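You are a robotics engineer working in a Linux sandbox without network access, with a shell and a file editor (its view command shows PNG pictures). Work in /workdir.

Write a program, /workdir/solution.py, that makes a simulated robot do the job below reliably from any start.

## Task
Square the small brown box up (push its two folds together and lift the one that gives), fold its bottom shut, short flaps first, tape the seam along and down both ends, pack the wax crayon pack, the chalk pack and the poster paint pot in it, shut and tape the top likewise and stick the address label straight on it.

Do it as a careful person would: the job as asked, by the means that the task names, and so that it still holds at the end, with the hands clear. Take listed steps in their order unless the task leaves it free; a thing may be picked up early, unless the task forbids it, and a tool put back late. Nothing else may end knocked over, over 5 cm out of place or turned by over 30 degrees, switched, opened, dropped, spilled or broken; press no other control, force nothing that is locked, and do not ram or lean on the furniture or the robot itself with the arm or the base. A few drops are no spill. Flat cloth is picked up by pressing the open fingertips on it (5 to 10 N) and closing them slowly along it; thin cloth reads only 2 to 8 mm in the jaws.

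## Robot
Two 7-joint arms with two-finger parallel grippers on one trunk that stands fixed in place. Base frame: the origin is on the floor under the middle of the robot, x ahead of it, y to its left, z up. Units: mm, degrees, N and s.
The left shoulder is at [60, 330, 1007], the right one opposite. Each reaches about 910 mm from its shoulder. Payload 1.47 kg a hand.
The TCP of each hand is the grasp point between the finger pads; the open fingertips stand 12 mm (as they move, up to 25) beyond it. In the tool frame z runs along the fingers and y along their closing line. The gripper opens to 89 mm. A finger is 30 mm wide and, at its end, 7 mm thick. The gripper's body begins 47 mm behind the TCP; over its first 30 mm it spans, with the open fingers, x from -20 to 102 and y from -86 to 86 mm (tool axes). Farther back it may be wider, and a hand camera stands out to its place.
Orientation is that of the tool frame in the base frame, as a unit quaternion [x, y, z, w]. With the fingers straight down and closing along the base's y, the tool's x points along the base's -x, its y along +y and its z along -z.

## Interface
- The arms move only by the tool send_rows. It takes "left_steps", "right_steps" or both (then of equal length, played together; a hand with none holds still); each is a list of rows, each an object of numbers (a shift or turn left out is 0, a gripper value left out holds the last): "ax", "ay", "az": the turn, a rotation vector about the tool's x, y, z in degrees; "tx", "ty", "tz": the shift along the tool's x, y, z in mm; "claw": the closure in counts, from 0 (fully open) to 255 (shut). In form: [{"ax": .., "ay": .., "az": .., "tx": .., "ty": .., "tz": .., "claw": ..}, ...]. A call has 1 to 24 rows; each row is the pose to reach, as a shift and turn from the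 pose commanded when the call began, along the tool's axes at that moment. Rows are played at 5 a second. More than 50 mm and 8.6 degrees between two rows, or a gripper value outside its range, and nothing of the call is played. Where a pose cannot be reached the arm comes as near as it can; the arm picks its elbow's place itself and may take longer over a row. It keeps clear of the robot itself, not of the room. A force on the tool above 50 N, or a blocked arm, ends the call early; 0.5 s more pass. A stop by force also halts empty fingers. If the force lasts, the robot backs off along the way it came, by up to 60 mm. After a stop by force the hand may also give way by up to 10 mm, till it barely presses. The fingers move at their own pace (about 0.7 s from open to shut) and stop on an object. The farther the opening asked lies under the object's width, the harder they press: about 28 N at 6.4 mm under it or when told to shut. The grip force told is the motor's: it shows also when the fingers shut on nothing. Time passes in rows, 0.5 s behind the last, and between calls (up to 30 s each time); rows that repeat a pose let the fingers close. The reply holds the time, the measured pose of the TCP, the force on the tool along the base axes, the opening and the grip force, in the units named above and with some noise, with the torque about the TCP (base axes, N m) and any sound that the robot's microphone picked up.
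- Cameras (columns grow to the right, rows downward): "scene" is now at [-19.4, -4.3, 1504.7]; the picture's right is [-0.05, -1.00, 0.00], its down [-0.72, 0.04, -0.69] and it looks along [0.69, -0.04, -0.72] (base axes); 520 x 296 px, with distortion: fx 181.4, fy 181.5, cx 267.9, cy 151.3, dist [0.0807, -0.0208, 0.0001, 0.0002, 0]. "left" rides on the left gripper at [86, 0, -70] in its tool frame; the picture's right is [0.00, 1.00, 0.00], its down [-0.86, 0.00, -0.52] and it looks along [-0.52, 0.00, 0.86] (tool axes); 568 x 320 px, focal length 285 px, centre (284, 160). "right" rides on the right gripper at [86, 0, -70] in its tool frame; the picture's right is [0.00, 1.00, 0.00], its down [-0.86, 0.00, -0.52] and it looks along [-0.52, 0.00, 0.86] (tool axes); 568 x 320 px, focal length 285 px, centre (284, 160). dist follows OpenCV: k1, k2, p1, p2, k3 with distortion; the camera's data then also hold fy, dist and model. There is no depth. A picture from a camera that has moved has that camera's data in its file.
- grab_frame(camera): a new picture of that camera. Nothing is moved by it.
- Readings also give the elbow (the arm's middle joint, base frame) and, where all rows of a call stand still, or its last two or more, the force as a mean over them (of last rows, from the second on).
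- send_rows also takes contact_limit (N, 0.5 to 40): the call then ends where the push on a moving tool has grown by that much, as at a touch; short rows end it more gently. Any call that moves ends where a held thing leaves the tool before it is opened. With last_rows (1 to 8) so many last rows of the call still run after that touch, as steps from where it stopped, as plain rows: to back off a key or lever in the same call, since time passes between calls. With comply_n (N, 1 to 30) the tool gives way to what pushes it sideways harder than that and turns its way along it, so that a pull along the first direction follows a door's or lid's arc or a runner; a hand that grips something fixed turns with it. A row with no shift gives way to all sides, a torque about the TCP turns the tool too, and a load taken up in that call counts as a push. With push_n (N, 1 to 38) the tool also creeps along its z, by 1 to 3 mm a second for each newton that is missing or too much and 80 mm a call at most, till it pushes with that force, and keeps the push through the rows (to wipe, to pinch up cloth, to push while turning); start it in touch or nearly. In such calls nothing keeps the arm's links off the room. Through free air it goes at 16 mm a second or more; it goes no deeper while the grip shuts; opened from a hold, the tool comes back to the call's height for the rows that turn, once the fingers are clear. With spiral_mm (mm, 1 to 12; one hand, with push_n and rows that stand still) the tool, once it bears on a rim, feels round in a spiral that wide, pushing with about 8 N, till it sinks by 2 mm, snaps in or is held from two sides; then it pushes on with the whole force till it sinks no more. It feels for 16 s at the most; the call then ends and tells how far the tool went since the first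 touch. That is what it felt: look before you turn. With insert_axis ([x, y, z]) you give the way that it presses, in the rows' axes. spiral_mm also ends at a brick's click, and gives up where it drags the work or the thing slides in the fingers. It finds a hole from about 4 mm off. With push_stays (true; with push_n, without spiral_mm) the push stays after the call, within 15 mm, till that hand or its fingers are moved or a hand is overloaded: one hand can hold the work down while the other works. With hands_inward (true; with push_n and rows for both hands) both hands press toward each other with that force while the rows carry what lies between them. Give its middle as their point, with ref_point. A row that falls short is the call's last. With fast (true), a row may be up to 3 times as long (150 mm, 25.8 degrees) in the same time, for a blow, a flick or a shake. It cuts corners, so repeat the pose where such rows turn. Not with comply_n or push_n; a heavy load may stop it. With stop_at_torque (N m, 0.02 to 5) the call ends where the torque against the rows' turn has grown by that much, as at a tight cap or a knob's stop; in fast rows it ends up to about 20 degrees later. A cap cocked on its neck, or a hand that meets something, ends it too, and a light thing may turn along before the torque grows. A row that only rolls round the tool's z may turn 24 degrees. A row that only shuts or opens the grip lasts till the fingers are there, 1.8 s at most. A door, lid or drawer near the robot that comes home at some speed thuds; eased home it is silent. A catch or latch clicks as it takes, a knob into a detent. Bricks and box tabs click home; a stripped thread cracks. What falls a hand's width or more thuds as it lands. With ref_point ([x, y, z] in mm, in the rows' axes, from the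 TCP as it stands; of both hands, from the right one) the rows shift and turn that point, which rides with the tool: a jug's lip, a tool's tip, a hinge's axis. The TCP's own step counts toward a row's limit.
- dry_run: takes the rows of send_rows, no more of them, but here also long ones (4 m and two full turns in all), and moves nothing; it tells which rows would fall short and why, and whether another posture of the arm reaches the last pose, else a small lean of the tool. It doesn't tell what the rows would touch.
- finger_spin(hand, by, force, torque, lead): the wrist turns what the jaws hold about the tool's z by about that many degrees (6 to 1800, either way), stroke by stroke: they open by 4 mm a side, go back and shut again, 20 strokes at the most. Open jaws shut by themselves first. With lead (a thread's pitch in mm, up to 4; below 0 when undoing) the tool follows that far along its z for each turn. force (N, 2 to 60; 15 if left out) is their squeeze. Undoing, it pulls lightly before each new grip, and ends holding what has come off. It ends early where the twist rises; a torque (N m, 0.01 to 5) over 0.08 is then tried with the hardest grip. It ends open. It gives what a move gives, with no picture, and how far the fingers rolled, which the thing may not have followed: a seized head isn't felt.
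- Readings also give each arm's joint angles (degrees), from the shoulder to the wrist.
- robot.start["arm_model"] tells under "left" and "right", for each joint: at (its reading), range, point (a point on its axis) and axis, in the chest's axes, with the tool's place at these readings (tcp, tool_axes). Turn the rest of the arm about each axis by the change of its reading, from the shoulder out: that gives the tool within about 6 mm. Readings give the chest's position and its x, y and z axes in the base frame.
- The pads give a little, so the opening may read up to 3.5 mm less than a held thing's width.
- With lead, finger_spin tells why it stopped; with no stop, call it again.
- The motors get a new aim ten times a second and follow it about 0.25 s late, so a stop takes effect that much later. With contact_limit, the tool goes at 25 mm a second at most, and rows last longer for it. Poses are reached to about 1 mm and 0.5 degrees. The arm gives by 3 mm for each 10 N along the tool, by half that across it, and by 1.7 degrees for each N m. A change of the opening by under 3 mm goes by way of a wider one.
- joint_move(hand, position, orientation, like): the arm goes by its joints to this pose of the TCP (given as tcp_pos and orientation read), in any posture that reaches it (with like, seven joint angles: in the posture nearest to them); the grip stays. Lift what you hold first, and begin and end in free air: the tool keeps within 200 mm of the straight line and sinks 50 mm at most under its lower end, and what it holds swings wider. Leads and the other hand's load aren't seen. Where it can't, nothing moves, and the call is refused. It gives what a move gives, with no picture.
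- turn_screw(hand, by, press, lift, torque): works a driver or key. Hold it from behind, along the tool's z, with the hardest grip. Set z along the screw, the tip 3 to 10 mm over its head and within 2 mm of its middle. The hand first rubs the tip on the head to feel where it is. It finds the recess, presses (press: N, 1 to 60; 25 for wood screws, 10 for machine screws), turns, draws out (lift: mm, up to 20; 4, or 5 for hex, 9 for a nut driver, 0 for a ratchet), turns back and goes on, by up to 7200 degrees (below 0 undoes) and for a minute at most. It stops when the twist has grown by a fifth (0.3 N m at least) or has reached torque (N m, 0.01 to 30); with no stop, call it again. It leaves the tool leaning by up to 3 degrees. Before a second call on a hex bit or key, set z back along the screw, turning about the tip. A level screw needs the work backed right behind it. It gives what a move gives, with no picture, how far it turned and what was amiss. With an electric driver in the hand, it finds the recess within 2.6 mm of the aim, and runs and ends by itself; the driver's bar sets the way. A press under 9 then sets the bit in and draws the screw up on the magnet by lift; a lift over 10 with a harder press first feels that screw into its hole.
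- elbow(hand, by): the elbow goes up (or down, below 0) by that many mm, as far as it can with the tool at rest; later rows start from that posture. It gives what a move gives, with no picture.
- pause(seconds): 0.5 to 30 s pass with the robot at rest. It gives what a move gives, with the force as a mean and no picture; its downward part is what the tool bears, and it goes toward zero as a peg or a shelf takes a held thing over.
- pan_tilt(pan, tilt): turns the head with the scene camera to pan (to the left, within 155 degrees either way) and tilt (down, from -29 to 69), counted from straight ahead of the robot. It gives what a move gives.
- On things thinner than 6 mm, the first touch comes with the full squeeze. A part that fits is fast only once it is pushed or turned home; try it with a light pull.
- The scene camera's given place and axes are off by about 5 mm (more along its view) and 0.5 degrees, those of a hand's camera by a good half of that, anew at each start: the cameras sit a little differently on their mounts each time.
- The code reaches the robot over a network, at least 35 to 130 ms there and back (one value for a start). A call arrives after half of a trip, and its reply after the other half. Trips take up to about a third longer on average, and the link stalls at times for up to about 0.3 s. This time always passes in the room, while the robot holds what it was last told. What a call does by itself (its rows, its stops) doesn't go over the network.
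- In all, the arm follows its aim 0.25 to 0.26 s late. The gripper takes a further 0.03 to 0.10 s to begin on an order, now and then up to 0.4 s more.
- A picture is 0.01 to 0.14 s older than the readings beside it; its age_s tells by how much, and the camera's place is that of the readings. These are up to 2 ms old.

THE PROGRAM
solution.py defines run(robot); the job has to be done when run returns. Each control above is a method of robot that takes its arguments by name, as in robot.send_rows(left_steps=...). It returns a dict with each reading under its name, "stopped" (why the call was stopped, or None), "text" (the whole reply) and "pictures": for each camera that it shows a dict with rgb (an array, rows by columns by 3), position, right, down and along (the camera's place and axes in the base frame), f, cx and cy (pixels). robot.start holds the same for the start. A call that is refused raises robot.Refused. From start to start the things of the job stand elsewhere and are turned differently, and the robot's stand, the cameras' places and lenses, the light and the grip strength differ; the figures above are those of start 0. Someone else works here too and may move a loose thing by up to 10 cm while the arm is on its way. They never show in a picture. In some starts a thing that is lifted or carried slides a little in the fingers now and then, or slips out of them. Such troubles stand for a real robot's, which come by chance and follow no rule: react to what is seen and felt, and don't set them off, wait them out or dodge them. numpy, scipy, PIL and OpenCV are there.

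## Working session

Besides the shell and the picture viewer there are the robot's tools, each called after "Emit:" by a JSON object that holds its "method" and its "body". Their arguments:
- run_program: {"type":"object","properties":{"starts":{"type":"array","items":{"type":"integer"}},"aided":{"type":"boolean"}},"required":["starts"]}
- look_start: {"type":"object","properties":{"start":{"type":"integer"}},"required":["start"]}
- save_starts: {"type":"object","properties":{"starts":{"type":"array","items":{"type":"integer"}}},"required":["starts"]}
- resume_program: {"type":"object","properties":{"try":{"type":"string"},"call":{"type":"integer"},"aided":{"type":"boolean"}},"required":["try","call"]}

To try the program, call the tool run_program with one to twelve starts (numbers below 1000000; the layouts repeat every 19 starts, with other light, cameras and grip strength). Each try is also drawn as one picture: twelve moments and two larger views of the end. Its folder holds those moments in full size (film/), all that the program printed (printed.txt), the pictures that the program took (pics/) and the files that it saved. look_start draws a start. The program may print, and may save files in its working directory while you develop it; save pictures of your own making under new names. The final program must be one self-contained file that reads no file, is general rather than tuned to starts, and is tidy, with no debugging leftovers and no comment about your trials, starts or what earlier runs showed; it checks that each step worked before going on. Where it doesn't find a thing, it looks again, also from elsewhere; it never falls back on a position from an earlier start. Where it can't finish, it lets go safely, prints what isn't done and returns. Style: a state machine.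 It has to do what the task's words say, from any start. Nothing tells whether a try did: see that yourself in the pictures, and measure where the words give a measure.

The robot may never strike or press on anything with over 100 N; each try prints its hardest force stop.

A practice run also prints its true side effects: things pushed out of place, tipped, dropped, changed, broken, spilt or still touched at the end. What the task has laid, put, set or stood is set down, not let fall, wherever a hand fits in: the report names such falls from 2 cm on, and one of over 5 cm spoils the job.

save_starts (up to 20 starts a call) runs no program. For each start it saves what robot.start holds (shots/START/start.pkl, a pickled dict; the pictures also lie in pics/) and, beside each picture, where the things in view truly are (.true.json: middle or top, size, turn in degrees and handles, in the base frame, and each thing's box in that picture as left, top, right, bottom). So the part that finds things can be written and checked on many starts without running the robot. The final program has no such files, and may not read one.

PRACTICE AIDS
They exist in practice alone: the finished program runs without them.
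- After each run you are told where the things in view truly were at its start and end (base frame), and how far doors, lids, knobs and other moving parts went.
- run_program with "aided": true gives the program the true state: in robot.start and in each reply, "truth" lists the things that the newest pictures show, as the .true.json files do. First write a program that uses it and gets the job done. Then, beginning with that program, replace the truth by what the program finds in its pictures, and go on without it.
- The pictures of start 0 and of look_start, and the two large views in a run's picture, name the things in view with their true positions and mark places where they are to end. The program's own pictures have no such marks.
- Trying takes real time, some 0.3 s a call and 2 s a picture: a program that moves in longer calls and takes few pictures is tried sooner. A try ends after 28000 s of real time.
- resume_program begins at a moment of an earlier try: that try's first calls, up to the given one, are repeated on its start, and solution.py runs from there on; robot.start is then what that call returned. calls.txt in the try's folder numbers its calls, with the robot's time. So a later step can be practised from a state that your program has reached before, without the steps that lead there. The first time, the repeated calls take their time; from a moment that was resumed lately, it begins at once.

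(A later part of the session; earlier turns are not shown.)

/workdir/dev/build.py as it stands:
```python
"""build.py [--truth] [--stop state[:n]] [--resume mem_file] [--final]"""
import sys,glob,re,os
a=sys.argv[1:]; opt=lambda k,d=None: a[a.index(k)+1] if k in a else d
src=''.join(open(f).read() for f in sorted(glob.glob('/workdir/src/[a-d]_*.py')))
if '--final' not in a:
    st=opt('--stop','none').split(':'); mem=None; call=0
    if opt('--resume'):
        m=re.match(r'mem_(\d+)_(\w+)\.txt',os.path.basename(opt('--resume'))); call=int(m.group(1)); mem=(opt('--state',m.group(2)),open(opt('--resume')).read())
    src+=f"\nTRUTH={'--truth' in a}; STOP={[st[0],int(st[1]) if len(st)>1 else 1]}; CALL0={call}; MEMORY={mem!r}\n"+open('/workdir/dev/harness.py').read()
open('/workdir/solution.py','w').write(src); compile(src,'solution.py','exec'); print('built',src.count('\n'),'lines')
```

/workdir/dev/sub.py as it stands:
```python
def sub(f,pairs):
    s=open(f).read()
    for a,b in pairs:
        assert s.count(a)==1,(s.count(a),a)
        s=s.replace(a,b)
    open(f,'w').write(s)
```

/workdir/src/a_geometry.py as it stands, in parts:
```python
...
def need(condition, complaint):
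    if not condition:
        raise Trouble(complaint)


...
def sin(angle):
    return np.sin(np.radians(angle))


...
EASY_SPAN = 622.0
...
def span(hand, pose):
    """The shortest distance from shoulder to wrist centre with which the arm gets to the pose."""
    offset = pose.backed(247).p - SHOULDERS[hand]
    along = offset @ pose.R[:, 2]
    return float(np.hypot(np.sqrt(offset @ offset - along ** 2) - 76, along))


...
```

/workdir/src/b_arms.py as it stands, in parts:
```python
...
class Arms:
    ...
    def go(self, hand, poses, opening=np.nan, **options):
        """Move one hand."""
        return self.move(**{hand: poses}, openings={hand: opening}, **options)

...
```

```bash
cd /workdir && cat src/d_job.py
```

```text
# ---------------------------------------------------------------- the job

HOME = {"left": Pose(np.array([470.0, 360.0, 1050.0]), upright(0)),
        "right": Pose(np.array([480.0, -470.0, 1050.0]), upright(0))}
PLAIN_POSTURE = (0, 0, 0, 90, 0, 90, 0)
PINCH_POSTURE = (90, 38, -48, 145, -100, 63, 90)
TURNING_POSTURE = (-6, 90, 69, 124, 167, 88, -73)
LABEL_POSTURE = (45, 47, -8, 111, -137, 70, -100)
WORK_X, WORK_Y, WORK_ANGLE = 625.0, (-270.0, -160.0), 56.0   # where both arms get at all of the box
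GOODS = (CRAYONS, CHALK, POT)


class Job:
    """The state machine: each state does one step, checks it and names the next state."""

    def __init__(self, arms, eyes):
        self.arms, self.eyes = arms, eyes
        self.tube = self.box = self.gun = self.gun_grasp = self.work_place = None
        self.things = {}
        self.packed = []

    def run(self):
        state = "survey"
        while state:
            state = getattr(self, state)()

    # ---- helpers

    def look(self, *hands):
        return [self.eyes.picture(self.arms, hand) for hand in hands]

    def go_home(self, *hands):
        self.arms.move(**{hand: HOME[hand] for hand in hands})

    def box_view(self, hand):
        box = self.box
        if hand == "left":
            return looking(box.point(260, 0, 230), box.point(20, 0, -40), box.angle - 90)
        return looking(box.point(0, -200, 280), box.point(0, 0, -50), box.angle - 180)

    def observe_box(self, *hands):
        """Take these hands to their views of the box, and measure it anew."""
        self.arms.move(**{hand: self.box_view(hand) for hand in hands}, gently=True,
                       openings=dict.fromkeys(hands, FULL_OPENING))
        self.box = self.eyes.box(self.look(*hands), self.box)
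        return self.box

    def obstacles(self, but=None):
        things = [thing for name, thing in self.things.items() if name != but]
        return things + self.gun.blocks() + ([self.box.block()] if self.box else [])

    def room(self, pose, opening, but=None, load=np.empty((0, 3))):
        """How far the hand in this pose, with a load's points, stays from the things around."""
        points = np.vstack([hand_points(opening), load]) @ pose.R.T + pose.p
        return min(thing.distance(points) for thing in self.obstacles(but))

    # ---- states

    def survey(self):
        """Look the table over from several sides, which also calibrates the hand cameras."""
        arms = self.arms
        for hand in ("right", "left"):
            arms.swing(hand, HOME[hand], PLAIN_POSTURE)
        arms.move(left=looking([660, 120, 1200], [660, 120, 0], 0), gently=True,
                  right=looking([660, -400, 1230], [660, -400, 0], 0), openings=dict.fromkeys(HANDS, FULL_OPENING))
        pictures = self.look("right", "left")
        middle = self.eyes.mat_middle(pictures)
        for hand, sides in (("right", ((75, 0, 400), (0, 0, 0), (-75, 0, 450))), ("left", ((-70, 280, 420), (0, 0, 0), (80, 260, 400)))):
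            for angle, aside, height in sides:
                if not height:
                    arms.go(hand, arms.pose(hand)._replace(R=upright(0, 20)))
                    continue
                eye = at_height(middle, middle[2] + height) + aside * Y - 50 * X
                arms.go(hand, within_reach(hand, looking(eye, middle + aside / 4 * Y, angle)), gently=True)
                pictures += self.look(hand)
            self.go_home(hand)
        self.tube, self.gun, self.things = self.eyes.survey(pictures)
        self.work_place = np.array([WORK_X, np.clip(self.tube.middle[1] + 28, *WORK_Y), self.tube.fold[2]])
        return "square_up"

    def fold_fingers(self):
        """Both hands' poses on the mat, just outside the two folds of the flat box."""
        tube = self.tube
        axes, away = turn(Z, tube.angle), heading(tube.angle)
        lefts = [fingertips_at(tube.fold - 15 * tube.right + shift * away + 8 * Z,
                               axes @ turn(Y, -pitch) @ turn(X, -10) @ upright(0))
                 for pitch in (28, 34, 40, 46) for shift in (5, -15, 25)]
        rights = [Pose(tube.fold + 385 * tube.right + shift * away + pitch / 8 * Z - R @ [-15, 0, 26], R)
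                  for pitch in (0, 8, 16, 24) for R in [axes @ turn(Y, -pitch) @ turn(X, -9) @ upright(-90)]
                  for shift in (-8, -25, 12)]
        return [max(poses, key=lambda pose: min(self.room(pose, 0), 12, EASY_SPAN + 12 - span(hand, pose.shifted(60 * Z))))
                for hand, poses in zip(HANDS, (lefts, rights))]

    def square_up(self):
        """Push the two folds of the flat box together and lift the right one, which gives."""
        arms = self.arms
        left, right = self.fold_fingers()
        arms.move(left=within_reach("left", left.shifted(150 * Z)), right=within_reach("right", right.shifted(170 * Z)), gently=True)
        self.tube = tube = self.eyes.tube(self.look("right", "left"), self.tube)
        left, right = self.fold_fingers()
        arms.move(left=[within_reach("left", left.shifted(110 * Z)), left.shifted(60 * Z), left.shifted(22 * Z)],
                  right=[within_reach("right", right.shifted(110 * Z)), right.shifted(60 * Z), right.shifted(22 * Z)],
                  openings=dict.fromkeys(HANDS, 0))
        for hand, pose in zip(HANDS, (left, right)):
            need(arms.go(hand, pose.shifted(-12 * Z), touch=3), "a finger found no mat")
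            need(arms.pose(hand).p[2] < pose.p[2] + 4.5, "a finger came down on the box")
        left = arms.pose("left").shifted(0.5 * Z + 12 * tube.right)
        right = arms.pose("right").shifted(1.5 * Z)
        arms.move(left=left, right=right)
        need(arms.go("right", right.shifted(-40 * tube.right), touch=3), "the fingers did not meet the folds")
        right = arms.pose("right")

        def lifted(angle, squeeze, higher=0):
            return right.shifted((150 * sin(angle) + higher) * Z - (150 * (1 - cos(angle)) + squeeze) * tube.right)

        arms.go("right", lifted(0, 26), step=8, loaded=True)
        need(arms.force("right") @ tube.right > 7, "the folds slipped from the fingers")
        arms.go("right", [lifted(2, 30), lifted(4, 32), lifted(8, 32), lifted(12, 30)], step=3, loaded=True)
        arms.go("right", [lifted(20, 18, -3), lifted(30, 14, -3), lifted(45, 11, -3)], step=8, loaded=True)
        swivel = min(0.0, 2 - tube.angle)
        pivot = tube.middle

        def swivelled(pose, share=1.0):
            R = turn(Z, swivel * share)
            return Pose(pivot + R @ (pose.p - pivot), R @ pose.R)

        if swivel:
            shares = np.linspace(0, 1, 6)[1:]
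            arms.move(left=[swivelled(left, share) for share in shares], step=8, loaded=True,
                      right=[swivelled(lifted(45, 11, -3), share) for share in shares])
        arcs = [(60, 11, -3), (72, 11, -3), (62, -4, 5), (50, -18, 5), (40, -32, 5)]
        arms.go("right", [swivelled(lifted(*arc)) for arc in arcs], step=10, loaded=True)
        tube = Tube(swivelled(Pose(tube.fold, np.eye(3))).p, tube.angle + swivel, 47.0)
        arms.move(left=swivelled(left).shifted(-10 * tube.right + 50 * Z), step=20,
                  right=arms.pose("right").shifted(20 * tube.right + 80 * Z))
        arms.move(left=[arms.pose("left").backed(130), HOME["left"]], openings=dict.fromkeys(HANDS, FULL_OPENING),
                  right=[arms.pose("right").at_height(1000),
                         view_from_above("right", tube.middle - 30 * tube.right, 450, tube.angle)], gently=True)
        self.tube = self.eyes.tube(self.look("right"), tube)
        need(self.tube.opened > 25, "the box stayed flat")
        return "stand_up"

    @staticmethod
    def tube_section(opened):
        """The corners of the box's section and the pinch of its upper flap, from its left fold."""
        wall = np.array([0, -150 * cos(opened), 150 * sin(opened)])
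        corners = np.array([0 * Y, -224 * Y, wall, wall - 224 * Y])
        R = np.column_stack([-Y, -Z, X]) @ turn(Y, 30) @ turn(Z, 180)
        return corners, Pose(wall + [10 - TUBE / 2, -70, CARD / 2], R)

    def stand_up(self):
        """Bend the box past square so that it stays open, and stand it with its bottom up."""
        arms, tube = self.arms, self.tube

        def holding(fold, axes, opened):
            pinch = self.tube_section(opened)[1]
            return Pose(fold + axes @ pinch.p, axes @ pinch.R)

        start = tube.fold + CARD * Z
        pinch = holding(start, turn(Z, tube.angle), tube.opened)
        self.go_home("right")
        arms.swing("right", pinch.backed(90).at_height(1020), PINCH_POSTURE)
        arms.go("right", pinch.backed(70), 55, gently=True)
        arms.go("right", pinch, step=20)
        need(1.5 < arms.grip("right", 0) < 7, "the fingers missed the flap")
        arms.carrying.add("right")
        fold = np.array([660, tube.middle[1] + 40, start[2] + 1])
        arms.go("right", [holding(start + share * (fold - start) + 2 * Z,
                                  turn(Z, tube.angle * (1 - share)) @ turn(X, -64 * share), tube.opened)
                          for share in np.linspace(0, 1, 9)[1:]], step=20, swing=5)
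        bends = [(60, 58), (75, 50), (100, 37), (118, 27), (132, 19), (118, 27), (100, 37), (79, 48)]
        arms.go("right", [holding(fold - 2 * Z, turn(X, -roll), opened) for opened, roll in bends],
                step=12, swing=5, loaded=True)

        corners = self.tube_section(79)[0]
        middle = corners.mean(axis=0)
        corners = np.vstack([corners + TUBE / 2 * X, corners - TUBE / 2 * X]) - middle
        start = fold + turn(X, -48) @ middle

        def carried(share, height):
            axes = turn(Z, WORK_ANGLE * share) @ turn(Y, 90 * share) @ turn(X, -48 * (1 - share))
            z = self.work_place[2] + height - (corners @ axes.T)[:, 2].min()
            return holding(at_height(start + share * (self.work_place - start), z) - axes @ middle, axes, 79)

        arms.go("right", [carried(share, 30) for share in np.linspace(0, 1, 11)] + [carried(1, 12)], step=20, swing=5)
        need(arms.go("right", carried(1, -10), touch=3), "the box did not come to stand")
        arms.grip("right", 40)
        arms.go("right", arms.pose("right").backed(65), step=20)
        aside = np.array([440.0, -560.0, 1080.0])
        arms.go("right", [arms.pose("right").shifted(40 * Z - 40 * X), arms.pose("right")._replace(p=aside)])
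        arms.swing("right", Pose(aside, upright(-90)), PLAIN_POSTURE)
        self.box = Box(self.work_place, WORK_ANGLE, bottom_up=True, shear=-11.0)
        return "fold_short_flaps"

    def fold_short_flaps(self):
        """Push both short flaps in at once; the open right hand then holds both down."""
        arms = self.arms
        box = self.observe_box(*HANDS)

        def pushing(flap, folded, radius, lean):
            offset, camera = (15, -box.along) if flap == "near" else (-36, -box.across)
            point, _, into = box.on_flap(flap, max(folded, box.flaps[flap] - 16), radius, offset)
            return touching(point, box.leaning(lean, 0, camera), into)

        left = [pushing("near", folded, radius, 62) for folded, radius in
                ((-90, 56), (10, 56), (30, 56), (50, 55), (70, 54), (85, 52), (102, 50))]
        right = [pushing("far", folded, radius, lean) for folded, radius, lean in
                 ((-90, 56, 8), (10, 56, 8), (30, 57, 4), (50, 58, 0), (70, 59, 0), (83, 60, 0), (92, 60, 0))]
        arms.move(left=left[0].backed(45), right=within_reach("right", right[0].shifted(55 * Z)),
                  openings=dict.fromkeys(HANDS, 0))
        arms.move(left=left[0], right=[right[0].shifted(25 * Z), right[0]], step=20)
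        need(not arms.move(left=left[1:], right=right[1:], step=8, touch=20), "a short flap jammed")
        need(min(arms.force(hand)[2] for hand in HANDS) > 0.5, "a short flap slipped from the finger")
        R, openings = right[-1].R, np.linspace(0, FULL_OPENING, 9)[1:]
        arms.go("right", [fingertips_at(box.point(-52 * (1 - opening / FULL_OPENING), -36, -6), R, opening)
                          for opening in openings], openings, step=20, loaded=True)
        hold = arms.aim["right"]
        arms.go("left", left[-1].backed(60).shifted(20 * Z), step=15)
        arms.go("right", [hold.shifted(-18 * Z), hold.shifted(-7 * Z)], step=6, loaded=True)
        self.box = replace(box, shear=0.0, flaps={**box.flaps, "far": 97.0, "near": 97.0})
        box = self.observe_box("left")
        need(min(box.flaps["far"], box.flaps["near"]) > 80, "a short flap sprang up")
        return "fold_long_flaps"

    def fold_long_flaps(self):
        """The left hand rolls one long flap over the short ones, the right one folds the other."""
        arms, box = self.arms, self.box

        def rolling(folded, lift=0.0):
            point, out, into = box.on_flap("left", folded, 58, HALF_LENGTH - 16)
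            return Pose(point + (CARD / 2 - lift) * into, frame(-box.along * cos(20) - out * sin(20), out))

        def straddling(folded, inward=22.0):
            point = box.on_flap("right", folded, 55)[0]
            return fingertips_at(point + inward * box.across, upright(box.angle - 90), 44)

        pinch = rolling(box.flaps["left"])
        arms.go("left", pinch.backed(70), 45)
        arms.go("left", pinch, step=25)
        need(1.5 < arms.grip("left", 0) < 7, "the fingers missed the long flap")
        arms.go("left", [rolling(folded) for folded in (15, 30, 45, 60, 75)], step=8, loaded=True)

        start = box.flaps["right"]
        arms.shift("right", 110 * Z - 10 * box.across, step=20)
        arms.go("right", straddling(start, 0).shifted(55 * Z), 44)
        arms.go("right", straddling(start, 0), step=15)
        need(not arms.go("right", [straddling(folded) for folded in (start, 15, 30, 45, 60, 73)], step=8, touch=20),
             "a long flap jammed")
        arms.go("left", rolling(75, 3), 10, loaded=True)
        arms.go("left", rolling(75, 3).backed(60), step=10, loaded=True)
        arms.go("right", straddling(89), step=5, loaded=True)
        arms.press("right", 10)

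        hold = fingertips_at(box.point(82, 0, 12), box.leaning(55, 0, -box.along), 50)
        arms.go("left", [hold.shifted(40 * Z + 40 * box.along), hold.shifted(25 * Z)], 50)
        arms.go("left", hold.shifted(3 * Z), step=10)
        arms.press("left", 20)
        arms.shift("right", 60 * Z, step=20)
        self.box = replace(box, flaps=dict.fromkeys(box.flaps, 90.0))
        box = self.observe_box("right")
        need(min(box.flaps.values()) > 82, "the flaps do not lie flat")
        return "take_gun"

    def gun_hand(self, roller, axes):
        """The hand's pose for a pose of the gun."""
        return Pose(roller + axes @ self.gun_grasp.p, axes @ self.gun_grasp.R)

    def gun_at_rest(self, up=0.0, roll=0.0):
        """The hand's pose for the gun at its place, lifted and rolled about its length."""
        pose = self.gun_hand(self.gun.roller, turn(Z, self.gun.angle))
        return Pose(pose.p + up * Z, turn(heading(self.gun.angle), roll) @ pose.R)
< truncated lines 274-331 >
...aning(35, 30, heading(box.angle - 56)), -Z)
        arms.shift("left", 30 * Z, step=15)
        arms.go("left", [hold.shifted(45 * Z + 70 * box.along + 20 * box.across), hold.shifted(25 * Z)], 0)
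        arms.go("left", hold.shifted(4 * Z), step=10)
        arms.press("left", 18)

        corner = [at(113.5 + 11 * sin(angle), 11 * cos(angle) - 1, 55 + angle / 6) for angle in (0, 30, 60, 90)]
        arms.go("right", [at(40, 10, 10), at(70, 10.5, 30), at(108, 10.5, 50)], step=8, loaded=True)
        arms.go("right", corner + [at(124.5, -8, 70)], step=4, loaded=True)
        end = 124.5
        for down in (-20, -38, -56):
            end += np.clip(arms.force("right") @ box.along - 3, -3, 3) / 2
            arms.go("right", at(end, down, 70), step=5, loaded=True)
        arms.heard.clear()
        for tilt in (55, 48, 44, 40, 36, 32, 28):
            blade = 26.1 * cos(tilt) - 11.3 * sin(tilt)
            arms.go("right", at(end + max(0, blade - 12), -56, tilt), step=8, swing=3, loaded=True)
            if "snap" in arms.heard:
                break
        arms.go("right", at(152, -56, tilt), step=6, loaded=True)
        arms.go("right", [at(165, 40, 30), at(0, 80, 10)], step=20)
        need("snap" in arms.heard, "the tape was not cut")
        return "put_gun_back"

    def put_gun_back(self):
        arms = self.arms
        arms.shift("left", 40 * Z + 10 * self.box.across, step=15)
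        low, high = self.gun_way()
        arms.go("right", [high, low], step=25, swing=6, gently=True)
        arms.go("right", [self.gun_at_rest(25, 4), self.gun_at_rest(8)], step=10, swing=3)
        need(arms.go("right", self.gun_at_rest(-10), touch=6), "the gun did not come to rest")
        arms.grip("right", 44)
        arms.go("right", [arms.pose("right").backed(70), Pose(HOME["right"].p + 100 * X, upright(-60))])
        box = self.observe_box(*HANDS)
        need(min(box.flaps.values()) > 80, "the tape does not hold the flaps")
        return "turn_over" if box.bottom_up else "take_label"

    def turn_over(self):
        """Pinch one of the flaps that the box stands on, and turn the box onto its bottom."""
        arms, box = self.arms, self.box
        goal = Box(self.work_place + 15 * heading(WORK_ANGLE + 90), WORK_ANGLE, bottom_up=False)

        def turned(angle):
            share = np.clip((angle - 30) / 120, 0, 1)
            R = turn(Z, share * (goal.angle - box.angle)) @ turn(box.along, angle)
            middle = box.foot + share * (goal.foot - box.foot) + (90 + 45 * np.sqrt(abs(sin(angle)))) * Z
            return Pose(middle + R @ (100 * box.along - HALF_WIDTH * box.across - 71 * Z), R @ frame(-box.along, -Z))

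        pinch = turned(0)
        hold = fingertips_at(box.point(-10), upright(box.angle - 180), FULL_OPENING)
        aside = np.array([430.0, 60.0, 1000.0])
        arms.go("left", arms.pose("left")._replace(p=aside + 40 * Z))
        arms.swing("left", Pose(aside, pinch.R), TURNING_POSTURE)
        arms.go("right", [hold.shifted(60 * Z), hold.shifted(3 * Z)], step=25)
        arms.press("right", 25)
        arms.go("left", [pinch.backed(110).shifted(130 * Z), pinch.backed(90), pinch.backed(42)], 26, step=30)
        need(not arms.go("left", pinch, step=5, touch=20), "the fingers did not get round the flap")
        need(1.5 < arms.grip("left", 0) < 7, "the fingers missed the flap")
        arms.carrying.add("left")
        arms.shift("right", 30 * Z, step=20)
        arms.go("right", Pose(HOME["right"].p + [60, -40, 0], upright(-80)))
        arms.go("left", [turned(angle) for angle in (2, 6, *range(15, 166, 15), 172)], step=15)
        arms.go("left", turned(180).shifted(12 * Z), step=8)
        need(arms.go("left", turned(180).shifted(-10 * Z), touch=3), "the box did not come to stand")
        arms.grip("left", 18)
        arms.go("left", arms.pose("left").backed(70), step=10)
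        arms.go("left", [arms.pose("left").backed(40).shifted(100 * Z), Pose(aside, turned(180).R)])
        arms.swing("left", HOME["left"], PLAIN_POSTURE)
        self.box = replace(goal, foot=self.work_place, flaps={**goal.flaps, "near": 17.0})
        self.observe_box("right")
        return "spread_flaps"

    def spread_flaps(self):
        """Open the hand inside the box, which bends the long flaps out of its way."""
        arms, box = self.arms, self.box

        def inside(up):
            return Pose(box.point(15, 0, up), upright(box.angle - 90))

        arms.go("right", inside(130), 20)
        need(not arms.go("right", inside(-25), touch=5), "the hand did not get into the box")
        for opening, up in ((55, -29), (68, -35), (80, -41), (FULL_OPENING, -47)):
            arms.go("right", inside(up), opening, loaded=True)
        arms.grip("right", 20)
        arms.go("right", inside(140))
        self.observe_box("right")
        return "fetch"

    # ---- packing

    def grasps(self, good, hand):
        """The ways in which the hand can take the good, best first, each as (room, pose)."""
        angles = np.arange(0, 360, 15) if good.name == POT else good.angle + np.array([0, 180])
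        ahead = bearing(good.foot - SHOULDERS[hand])
        ways = []
        for angle, tilt in itertools.product(angles, (0,) if hand == "right" else (0, 15, -15, 30, -30, 45)):
            twist = abs(wrap(angle - ahead))
            lowest = good.foot[2] + 5 + 24 * cos(tilt) + 15 * abs(sin(tilt))
            pose = Pose(at_height(good.foot, max(lowest, good.top[2] - 2)), upright(angle, tilt))
            if hand == "right" and good.name != POT:
                pose = pose.shifted(25 * heading(angle)).at_height(max(pose.p[2], good.foot[2] + 33))
            if twist < 130 and max(span(hand, pose), span(hand, pose.backed(80))) < EASY_SPAN + 6:
                room = min(self.room(pose.backed(back), good.size[1] + 22, good.name) for back in (0, 40))
                ways.append((min(room, 20) - 0.15 * abs(tilt) - 0.03 * twist, room, pose))
        return [(room, pose) for _, room, pose in sorted(ways, key=lambda way: -way[0])]

    def best_grasp(self, good):
        """The right hand's grasp if it has one with room enough, else the left hand's."""
        ways = [(hand, *way) for hand in ("right", "left") for way in self.grasps(good, hand)[:1]]
        need(ways, f"the {good.name} is out of reach")
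        hand, _, pose = max(ways, key=lambda way: min(way[1], 6))
        return hand, pose

    def outline(self, good, pose):
        """Points on the good in the tool frame of a hand that holds it in this pose."""
        grid = np.array(list(itertools.product(np.linspace(-0.5, 0.5, 5), (-0.5, 0, 0.5), (0, 0.5, 1))))
        return (good.foot + grid * good.size @ turn(Z, good.angle).T - pose.p) @ pose.R

    def turn_hand(self, hand, goal, height):
        """Go to the goal at a safe height, the hand turning by way of straight ahead."""
        start = self.arms.pose(hand)
        ahead = bearing(goal.p - SHOULDERS[hand])
        twists = [wrap(bearing(pose.R[:, 1]) + 90 - ahead) for pose in (start, goal)]
        middle = Pose((start.p + goal.p) / 2, upright(ahead + np.mean(twists)))
        way = [start, middle, goal] if abs(twists[0] - twists[1]) > 90 else [start, goal]
        way = [within_reach(hand, pose.at_height(max(height, pose.p[2]))) for pose in way]
        self.arms.go(hand, way + [goal], step=35, gently=True)

    def fetch(self):
        """Take up the next good; the left hand passes on what the right one cannot reach."""
        arms = self.arms
        name = GOODS[len(self.packed)]
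        for _ in range(4):
            good = self.things[name]
            hand, grasp = self.best_grasp(good)
            other = HANDS[hand == "left"]
            if other == "left":
                self.turn_hand(other, HOME[other], 900)
            arms.grip(hand, FULL_OPENING)
            self.turn_hand(hand, within_reach(hand, grasp.backed(110)), 980 if hand == "right" else 900)
            self.things[name] = self.eyes.thing(self.look(hand), good)
            good, was = self.things[name], good
            if norm(good.foot - was.foot) < 15 and self.best_grasp(good)[0] == hand:
                break
        else:
            raise Trouble(f"the {name} does not stay in place")
        grasp = min((pose for _, pose in self.grasps(good, hand)), key=lambda pose: norm(grasp.turn_to(pose)))
        arms.go(hand, grasp.backed(45), good.size[1] + 22)
        need(not arms.go(hand, grasp, touch=8), f"the fingers came down on the {name}")
        need(abs(arms.grip(hand, 0) + 1.5 - good.size[1]) < 5, f"the fingers missed the {name}")
        arms.carrying.add(hand)
        load = self.outline(good, grasp)
        sidesteps = [0 * X] + [45 * heading(angle) for angle in range(90, 271, 45)]
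        sidestep = max(sidesteps, key=lambda step: min(12, *(
            self.room(grasp.shifted(step + up * Z), good.size[1], name, load) for up in (10, 35, 60, 85))))
        arms.go(hand, [grasp.shifted(8 * Z), grasp.shifted(sidestep + 10 * Z),
                       within_reach(hand, grasp.shifted(sidestep + 80 * Z))], step=20)
        self.grasp = grasp
        return "pack" if hand == "right" else "pass_on"

    def pass_on(self):
        """The left hand sets its good down on a free spot that the right hand reaches."""
        arms, grasp = self.arms, self.grasp
        good = self.things[GOODS[len(self.packed)]]
        load, choices = self.outline(good, grasp), []
        facing = bearing(grasp.R[:, 1]) + 90
        for x, y, angle in itertools.product((50, 80, 110), range(-60, 161, 20), range(-90, 61, 30)):
            foot = np.array([self.eyes.mat_front + x, y, good.foot[2]])
            R = turn(Z, angle - facing)
            pose = Pose(foot + R @ (grasp.p - good.foot), R @ grasp.R)
            if span("left", pose.backed(60)) < EASY_SPAN:
                room = self.room(pose, good.size[1] + 14, good.name, load)
                moved = replace(good, foot=foot, angle=good.angle + angle - facing)
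                reach = span("right", Pose(foot + 140 * Z, upright(0)))
                choices.append((min(room, 25) - 0.3 * max(0, reach - 590) - 0.02 * abs(angle), room, pose, moved))
        choices.sort(key=lambda choice: -choice[0])
        spot = next(((pose, moved) for _, room, pose, moved in choices
                     if room > 8 and any(room > 10 for room, _ in self.grasps(moved, "right")[:1])), None)
        need(spot, f"there is no free spot for the {good.name}")
        pose, moved = spot
        self.turn_hand("left", within_reach("left", pose.shifted(100 * Z)), 885)
        arms.go("left", pose.shifted(12 * Z), step=25)
        need(arms.go("left", pose.shifted(-12 * Z), touch=3), f"the {good.name} did not come to rest")
        arms.grip("left", good.size[1] + 14)
        self.things[good.name] = moved
        arms.go("left", arms.pose("left").backed(70), step=25)
        return "fetch"

    def pack(self):
        """Set the good down in the box: the packs on each other, the pot beside them."""
        arms, box = self.arms, self.box
        good = self.things[GOODS[len(self.packed)]]
        held = self.grasp.p[2] - good.foot[2]
        if good.name == POT:
            R, base, way = upright(box.angle + 60), 0, [(-40, 150), (-47, 60), (-47, 0)]
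        else:
            R, way = upright(box.angle - 60), [(-5, 150), (-5, 63), (8, 28), (20, -2)]
            base = sum(SIZES[name][2] for name in self.packed)
        poses = [Pose(box.point(along, 0, up), R) for along, up in way]
        rest = poses[-1].at_height(box.foot[2] + FLOOR + base + held)
        self.turn_hand("right", poses[0], 985)
        arms.go("right", poses[0].shifted(-20 * Z), step=20)
        need(arms.go("right", poses[1:] + [rest.shifted(-10 * Z)], touch=4), f"the {good.name} found no rest")
        need(arms.pose("right").p[2] < rest.p[2] + 10, f"the {good.name} did not go down into the box")
        arms.grip("right", good.size[1] + 5)
        self.packed.append(self.things.pop(good.name).name)
        arms.shift("right", (good.size[2] - held + 32) * Z, step=15)
        arms.grip("right", 20)
        arms.go("right", poses[::-1], step=25)
        self.turn_hand("right", self.box_view("right"), 985)
        self.observe_box("right")
        return "fetch" if len(self.packed) < len(GOODS) else "fold_short_flaps"

    # ---- the label

    @staticmethod
    def edgewise(point, angle, dip):
        """Fingers one over the other, pointing along the heading and dipped."""
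        return Pose(point, frame(heading(angle) * cos(dip) - Z * sin(dip), heading(angle + 90)))

    def take_label(self):
        """Pinch the label's overhanging end and lift it off the feeder."""
        arms, label = self.arms, self.things[LABEL]
        self.go_home("left")
        arms.go("left", view_from_above("left", label.foot, 260, label.angle), gently=True)
        label = self.eyes.thing(self.look("left"), label)
        self.go_home("left")
        end = label.foot - 82 * heading(label.angle)

        def near(back, up, dip):
            return self.edgewise(end - back * heading(label.angle) + up * Z, label.angle, dip)

        arms.swing("left", self.edgewise(np.array([620.0, 170.0, 980.0]), 0, 0), LABEL_POSTURE)
        arms.go("left", [near(70, 150, 0), near(60, 55, 0), near(31, 17, 15)], 20)
        need(not arms.go("left", near(8, 4, 15), touch=8), "the fingers met the feeder")
        arms.grip("left", 0)
        arms.go("left", near(16, 55, 15), step=10)
        arms.go("left", near(60, 190, 0), step=15)
        return "stick_label"

    def stick_label(self):
        """Lay the label along one long flap, from its free end on, and press it down."""
        arms = self.arms
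        box = self.observe_box("right")
        way = [self.edgewise(box.point(along, 39, up), box.angle - 90, dip) for along, up, dip in
               ((60, 140, 0), (60, 100, 0), (68, 70, 5), (78, 45, 12), (86, 25, 20), (88, 20, 25))]
        arms.move(left=way[0], right=looking(box.point(0, -200, 130), box.point(0, 39, 30), box.angle - 180),
                  step=20, gently=True)
        self.look("right")
        arms.go("left", way[1:], step=6)

        def press(along):
            pose = fingertips_at(box.point(along, 38), upright(box.angle - 180), 70)
            arms.go("right", pose.shifted(45 * Z), 70)
            arms.go("right", pose.shifted(4 * Z), step=15)
            arms.press("right", 12, rows=6)

        press(-20)
        arms.go("left", way[-1].shifted(4 * Z), 10)
        arms.go("left", way[-1].shifted(4 * Z + 60 * box.along), step=5)
        arms.go("left", way[-1].shifted(60 * Z + 120 * box.along), step=20)
        for along in (35, -38):
            arms.shift("right", 25 * Z, step=20)
            press(along)
        arms.shift("right", 60 * Z, step=20)
        self.observe_box("right")
        self.go_home("right")
        return None


def run(robot):
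    job = Job(Arms(robot), Eyes())
    job.run()
```

```bash
cd /workdir && sed -n 268,336p src/d_job.py
```

```text
        return Pose(roller + axes @ self.gun_grasp.p, axes @ self.gun_grasp.R)

    def gun_at_rest(self, up=0.0, roll=0.0):
        """The hand's pose for the gun at its place, lifted and rolled about its length."""
        pose = self.gun_hand(self.gun.roller, turn(Z, self.gun.angle))
        return Pose(pose.p + up * Z, turn(heading(self.gun.angle), roll) @ pose.R)

    def gun_on_box(self, along, up, tilt):
        """The hand's pose for the roller's middle over the seam, the gun tilted forward."""
        box = self.box
        ahead = -Z * cos(tilt) - box.along * sin(tilt)
        axes = np.column_stack([ahead, np.cross(ahead, box.across), -box.across])
        return self.gun_hand(box.point(along, 0, up), axes)

    def gun_way(self):
        """From just over the gun's place up to free air beside the box."""
        return [within_reach("right", self.gun_at_rest(70, 15)),
                Pose(np.array([600.0, -450.0, 1040.0]), turn(Z, -20 - self.gun.angle) @ self.gun_at_rest(0, 70).R)]

    def take_gun(self):
        """Take the tape gun by the front of its handle."""
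        arms = self.arms
        view = view_from_above("right", self.gun.point(-130, 30), 320, self.gun.angle)
        arms.go("right", [Pose(HOME["right"].p + 100 * X, upright(-60)), view], gently=True)
        for final in (False, True):
            self.gun = self.eyes.gun(self.look("right"), self.gun)
            for tilt in (0, 10, 20, 30, 40):
                self.gun_grasp = Pose(np.array([-178, 33, 1 + min(tilt, 20) / 6]), upright(0, tilt))
                if span("right", self.gun_at_rest(25)) < EASY_SPAN:
                    break
            if not final:
                arms.go("right", within_reach("right", self.gun_at_rest().backed(110)), gently=True)
        grasp = self.gun_at_rest()
        arms.go("right", grasp.backed(55), 44)
        need(not arms.go("right", grasp, touch=10), "the fingers came down on the gun")
        need(18 < arms.grip("right", 0) < 26, "the fingers missed the gun's handle")
        arms.carrying.add("right")
        low, high = self.gun_way()
        arms.go("right", [self.gun_at_rest(25, 4), low], step=10, swing=3)
        arms.go("right", high, step=25, swing=6, gently=True)
        return "tape"

    def roller_place(self):
        """Where the roller is, along the seam and over the box's upper face."""
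        pose = self.arms.pose("right")
        offset = pose.p - pose.R @ self.gun_grasp.R.T @ self.gun_grasp.p - self.box.point()
        return offset @ self.box.along, offset[2]

    def tape(self):
        """Run the tape up the far end, along the seam and down the near end, and cut it."""
        arms, at = self.arms, self.gun_on_box
        arms.go("right", [at(-150, 30, 5), at(-142, -55, -15)], step=25, swing=6, gently=True)
        need(arms.go("right", at(-108, -55, -15), touch=2), "the roller did not meet the box")
        wall = self.roller_place()[0]
        self.box = box = replace(self.box, foot=self.box.foot + (wall + 125.3) * self.box.along)
        arms.heard.clear()
        corner = [at(-121.3 + 10 * (1 - cos(angle)), 14 * sin(angle) + 2, -10) for angle in (30, 60, 90)]
        arms.go("right", [at(-121.3, -55, -15), at(-121.3, -5, -15), *corner, at(-98, 17, -5)], step=5, loaded=True)
        need(arms.go("right", at(-98, 2, -5), touch=2.5, loaded=True), "the roller did not meet the seam")
        self.gun_grasp = self.gun_grasp.shifted((12.3 - self.roller_place()[1]) * X)
        arms.go("right", [at(-90, 9, -5), at(0, 9, -5)], step=6, loaded=True)
        need("rip" in arms.heard, "the tape did not take on the box")

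        hold = touching(box.point(25, 58), box.leaning(35, 30, heading(box.angle - 56)), -Z)
        arms.shift("left", 30 * Z, step=15)
        arms.go("left", [hold.shifted(45 * Z + 70 * box.along + 20 * box.across), hold.shifted(25 * Z)], 0)
        arms.go("left", hold.shifted(4 * Z), step=10)
        arms.press("left", 18)
```

```bash
cd /workdir && cat dev/sub.py && python - <<'E'
import sys; sys.path.insert(0,'dev')
from sub import sub
sub('src/d_job.py',[
("""        arms.go("right", [at(-150, 30, 5), at(-142, -55, -15)], step=25, swing=6, gently=True)
        need(arms.go("right", at(-108, -55, -15), touch=2), "the roller did not meet the box")
""","""        lean = next((lean for lean in (-15, -10) if span("right", at(-142, -55, lean)) < EASY_SPAN), -5)
        arms.go("right", [at(-150, 30, 5), at(-142, -55, lean)], step=25, swing=6, gently=True)
        need(arms.go("right", at(-108, -55, lean), touch=2), "the roller did not meet the box")
"""),
("""14 * sin(angle) + 2, -10) for angle in (30, 60, 90)]
        arms.go("right", [at(-121.3, -55, -15), at(-121.3, -5, -15), *corner""","""14 * sin(angle) + 2, (lean - 5) / 2) for angle in (30, 60, 90)]
        arms.go("right", [at(-121.3, -55, lean), at(-121.3, -5, lean), *corner"""),
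("(-270.0, -160.0)","(-255.0, -160.0)"),
("self.gun_grasp = self.work_place = None","self.gun_grasp = self.grasp = self.work_place = None"),
])
E
python dev/build.py --truth --stop take_gun
```

```text
def sub(f,pairs):
    s=open(f).read()
    for a,b in pairs:
        assert s.count(a)==1,(s.count(a),a)
        s=s.replace(a,b)
    open(f,'w').write(s)
built 1151 lines
```

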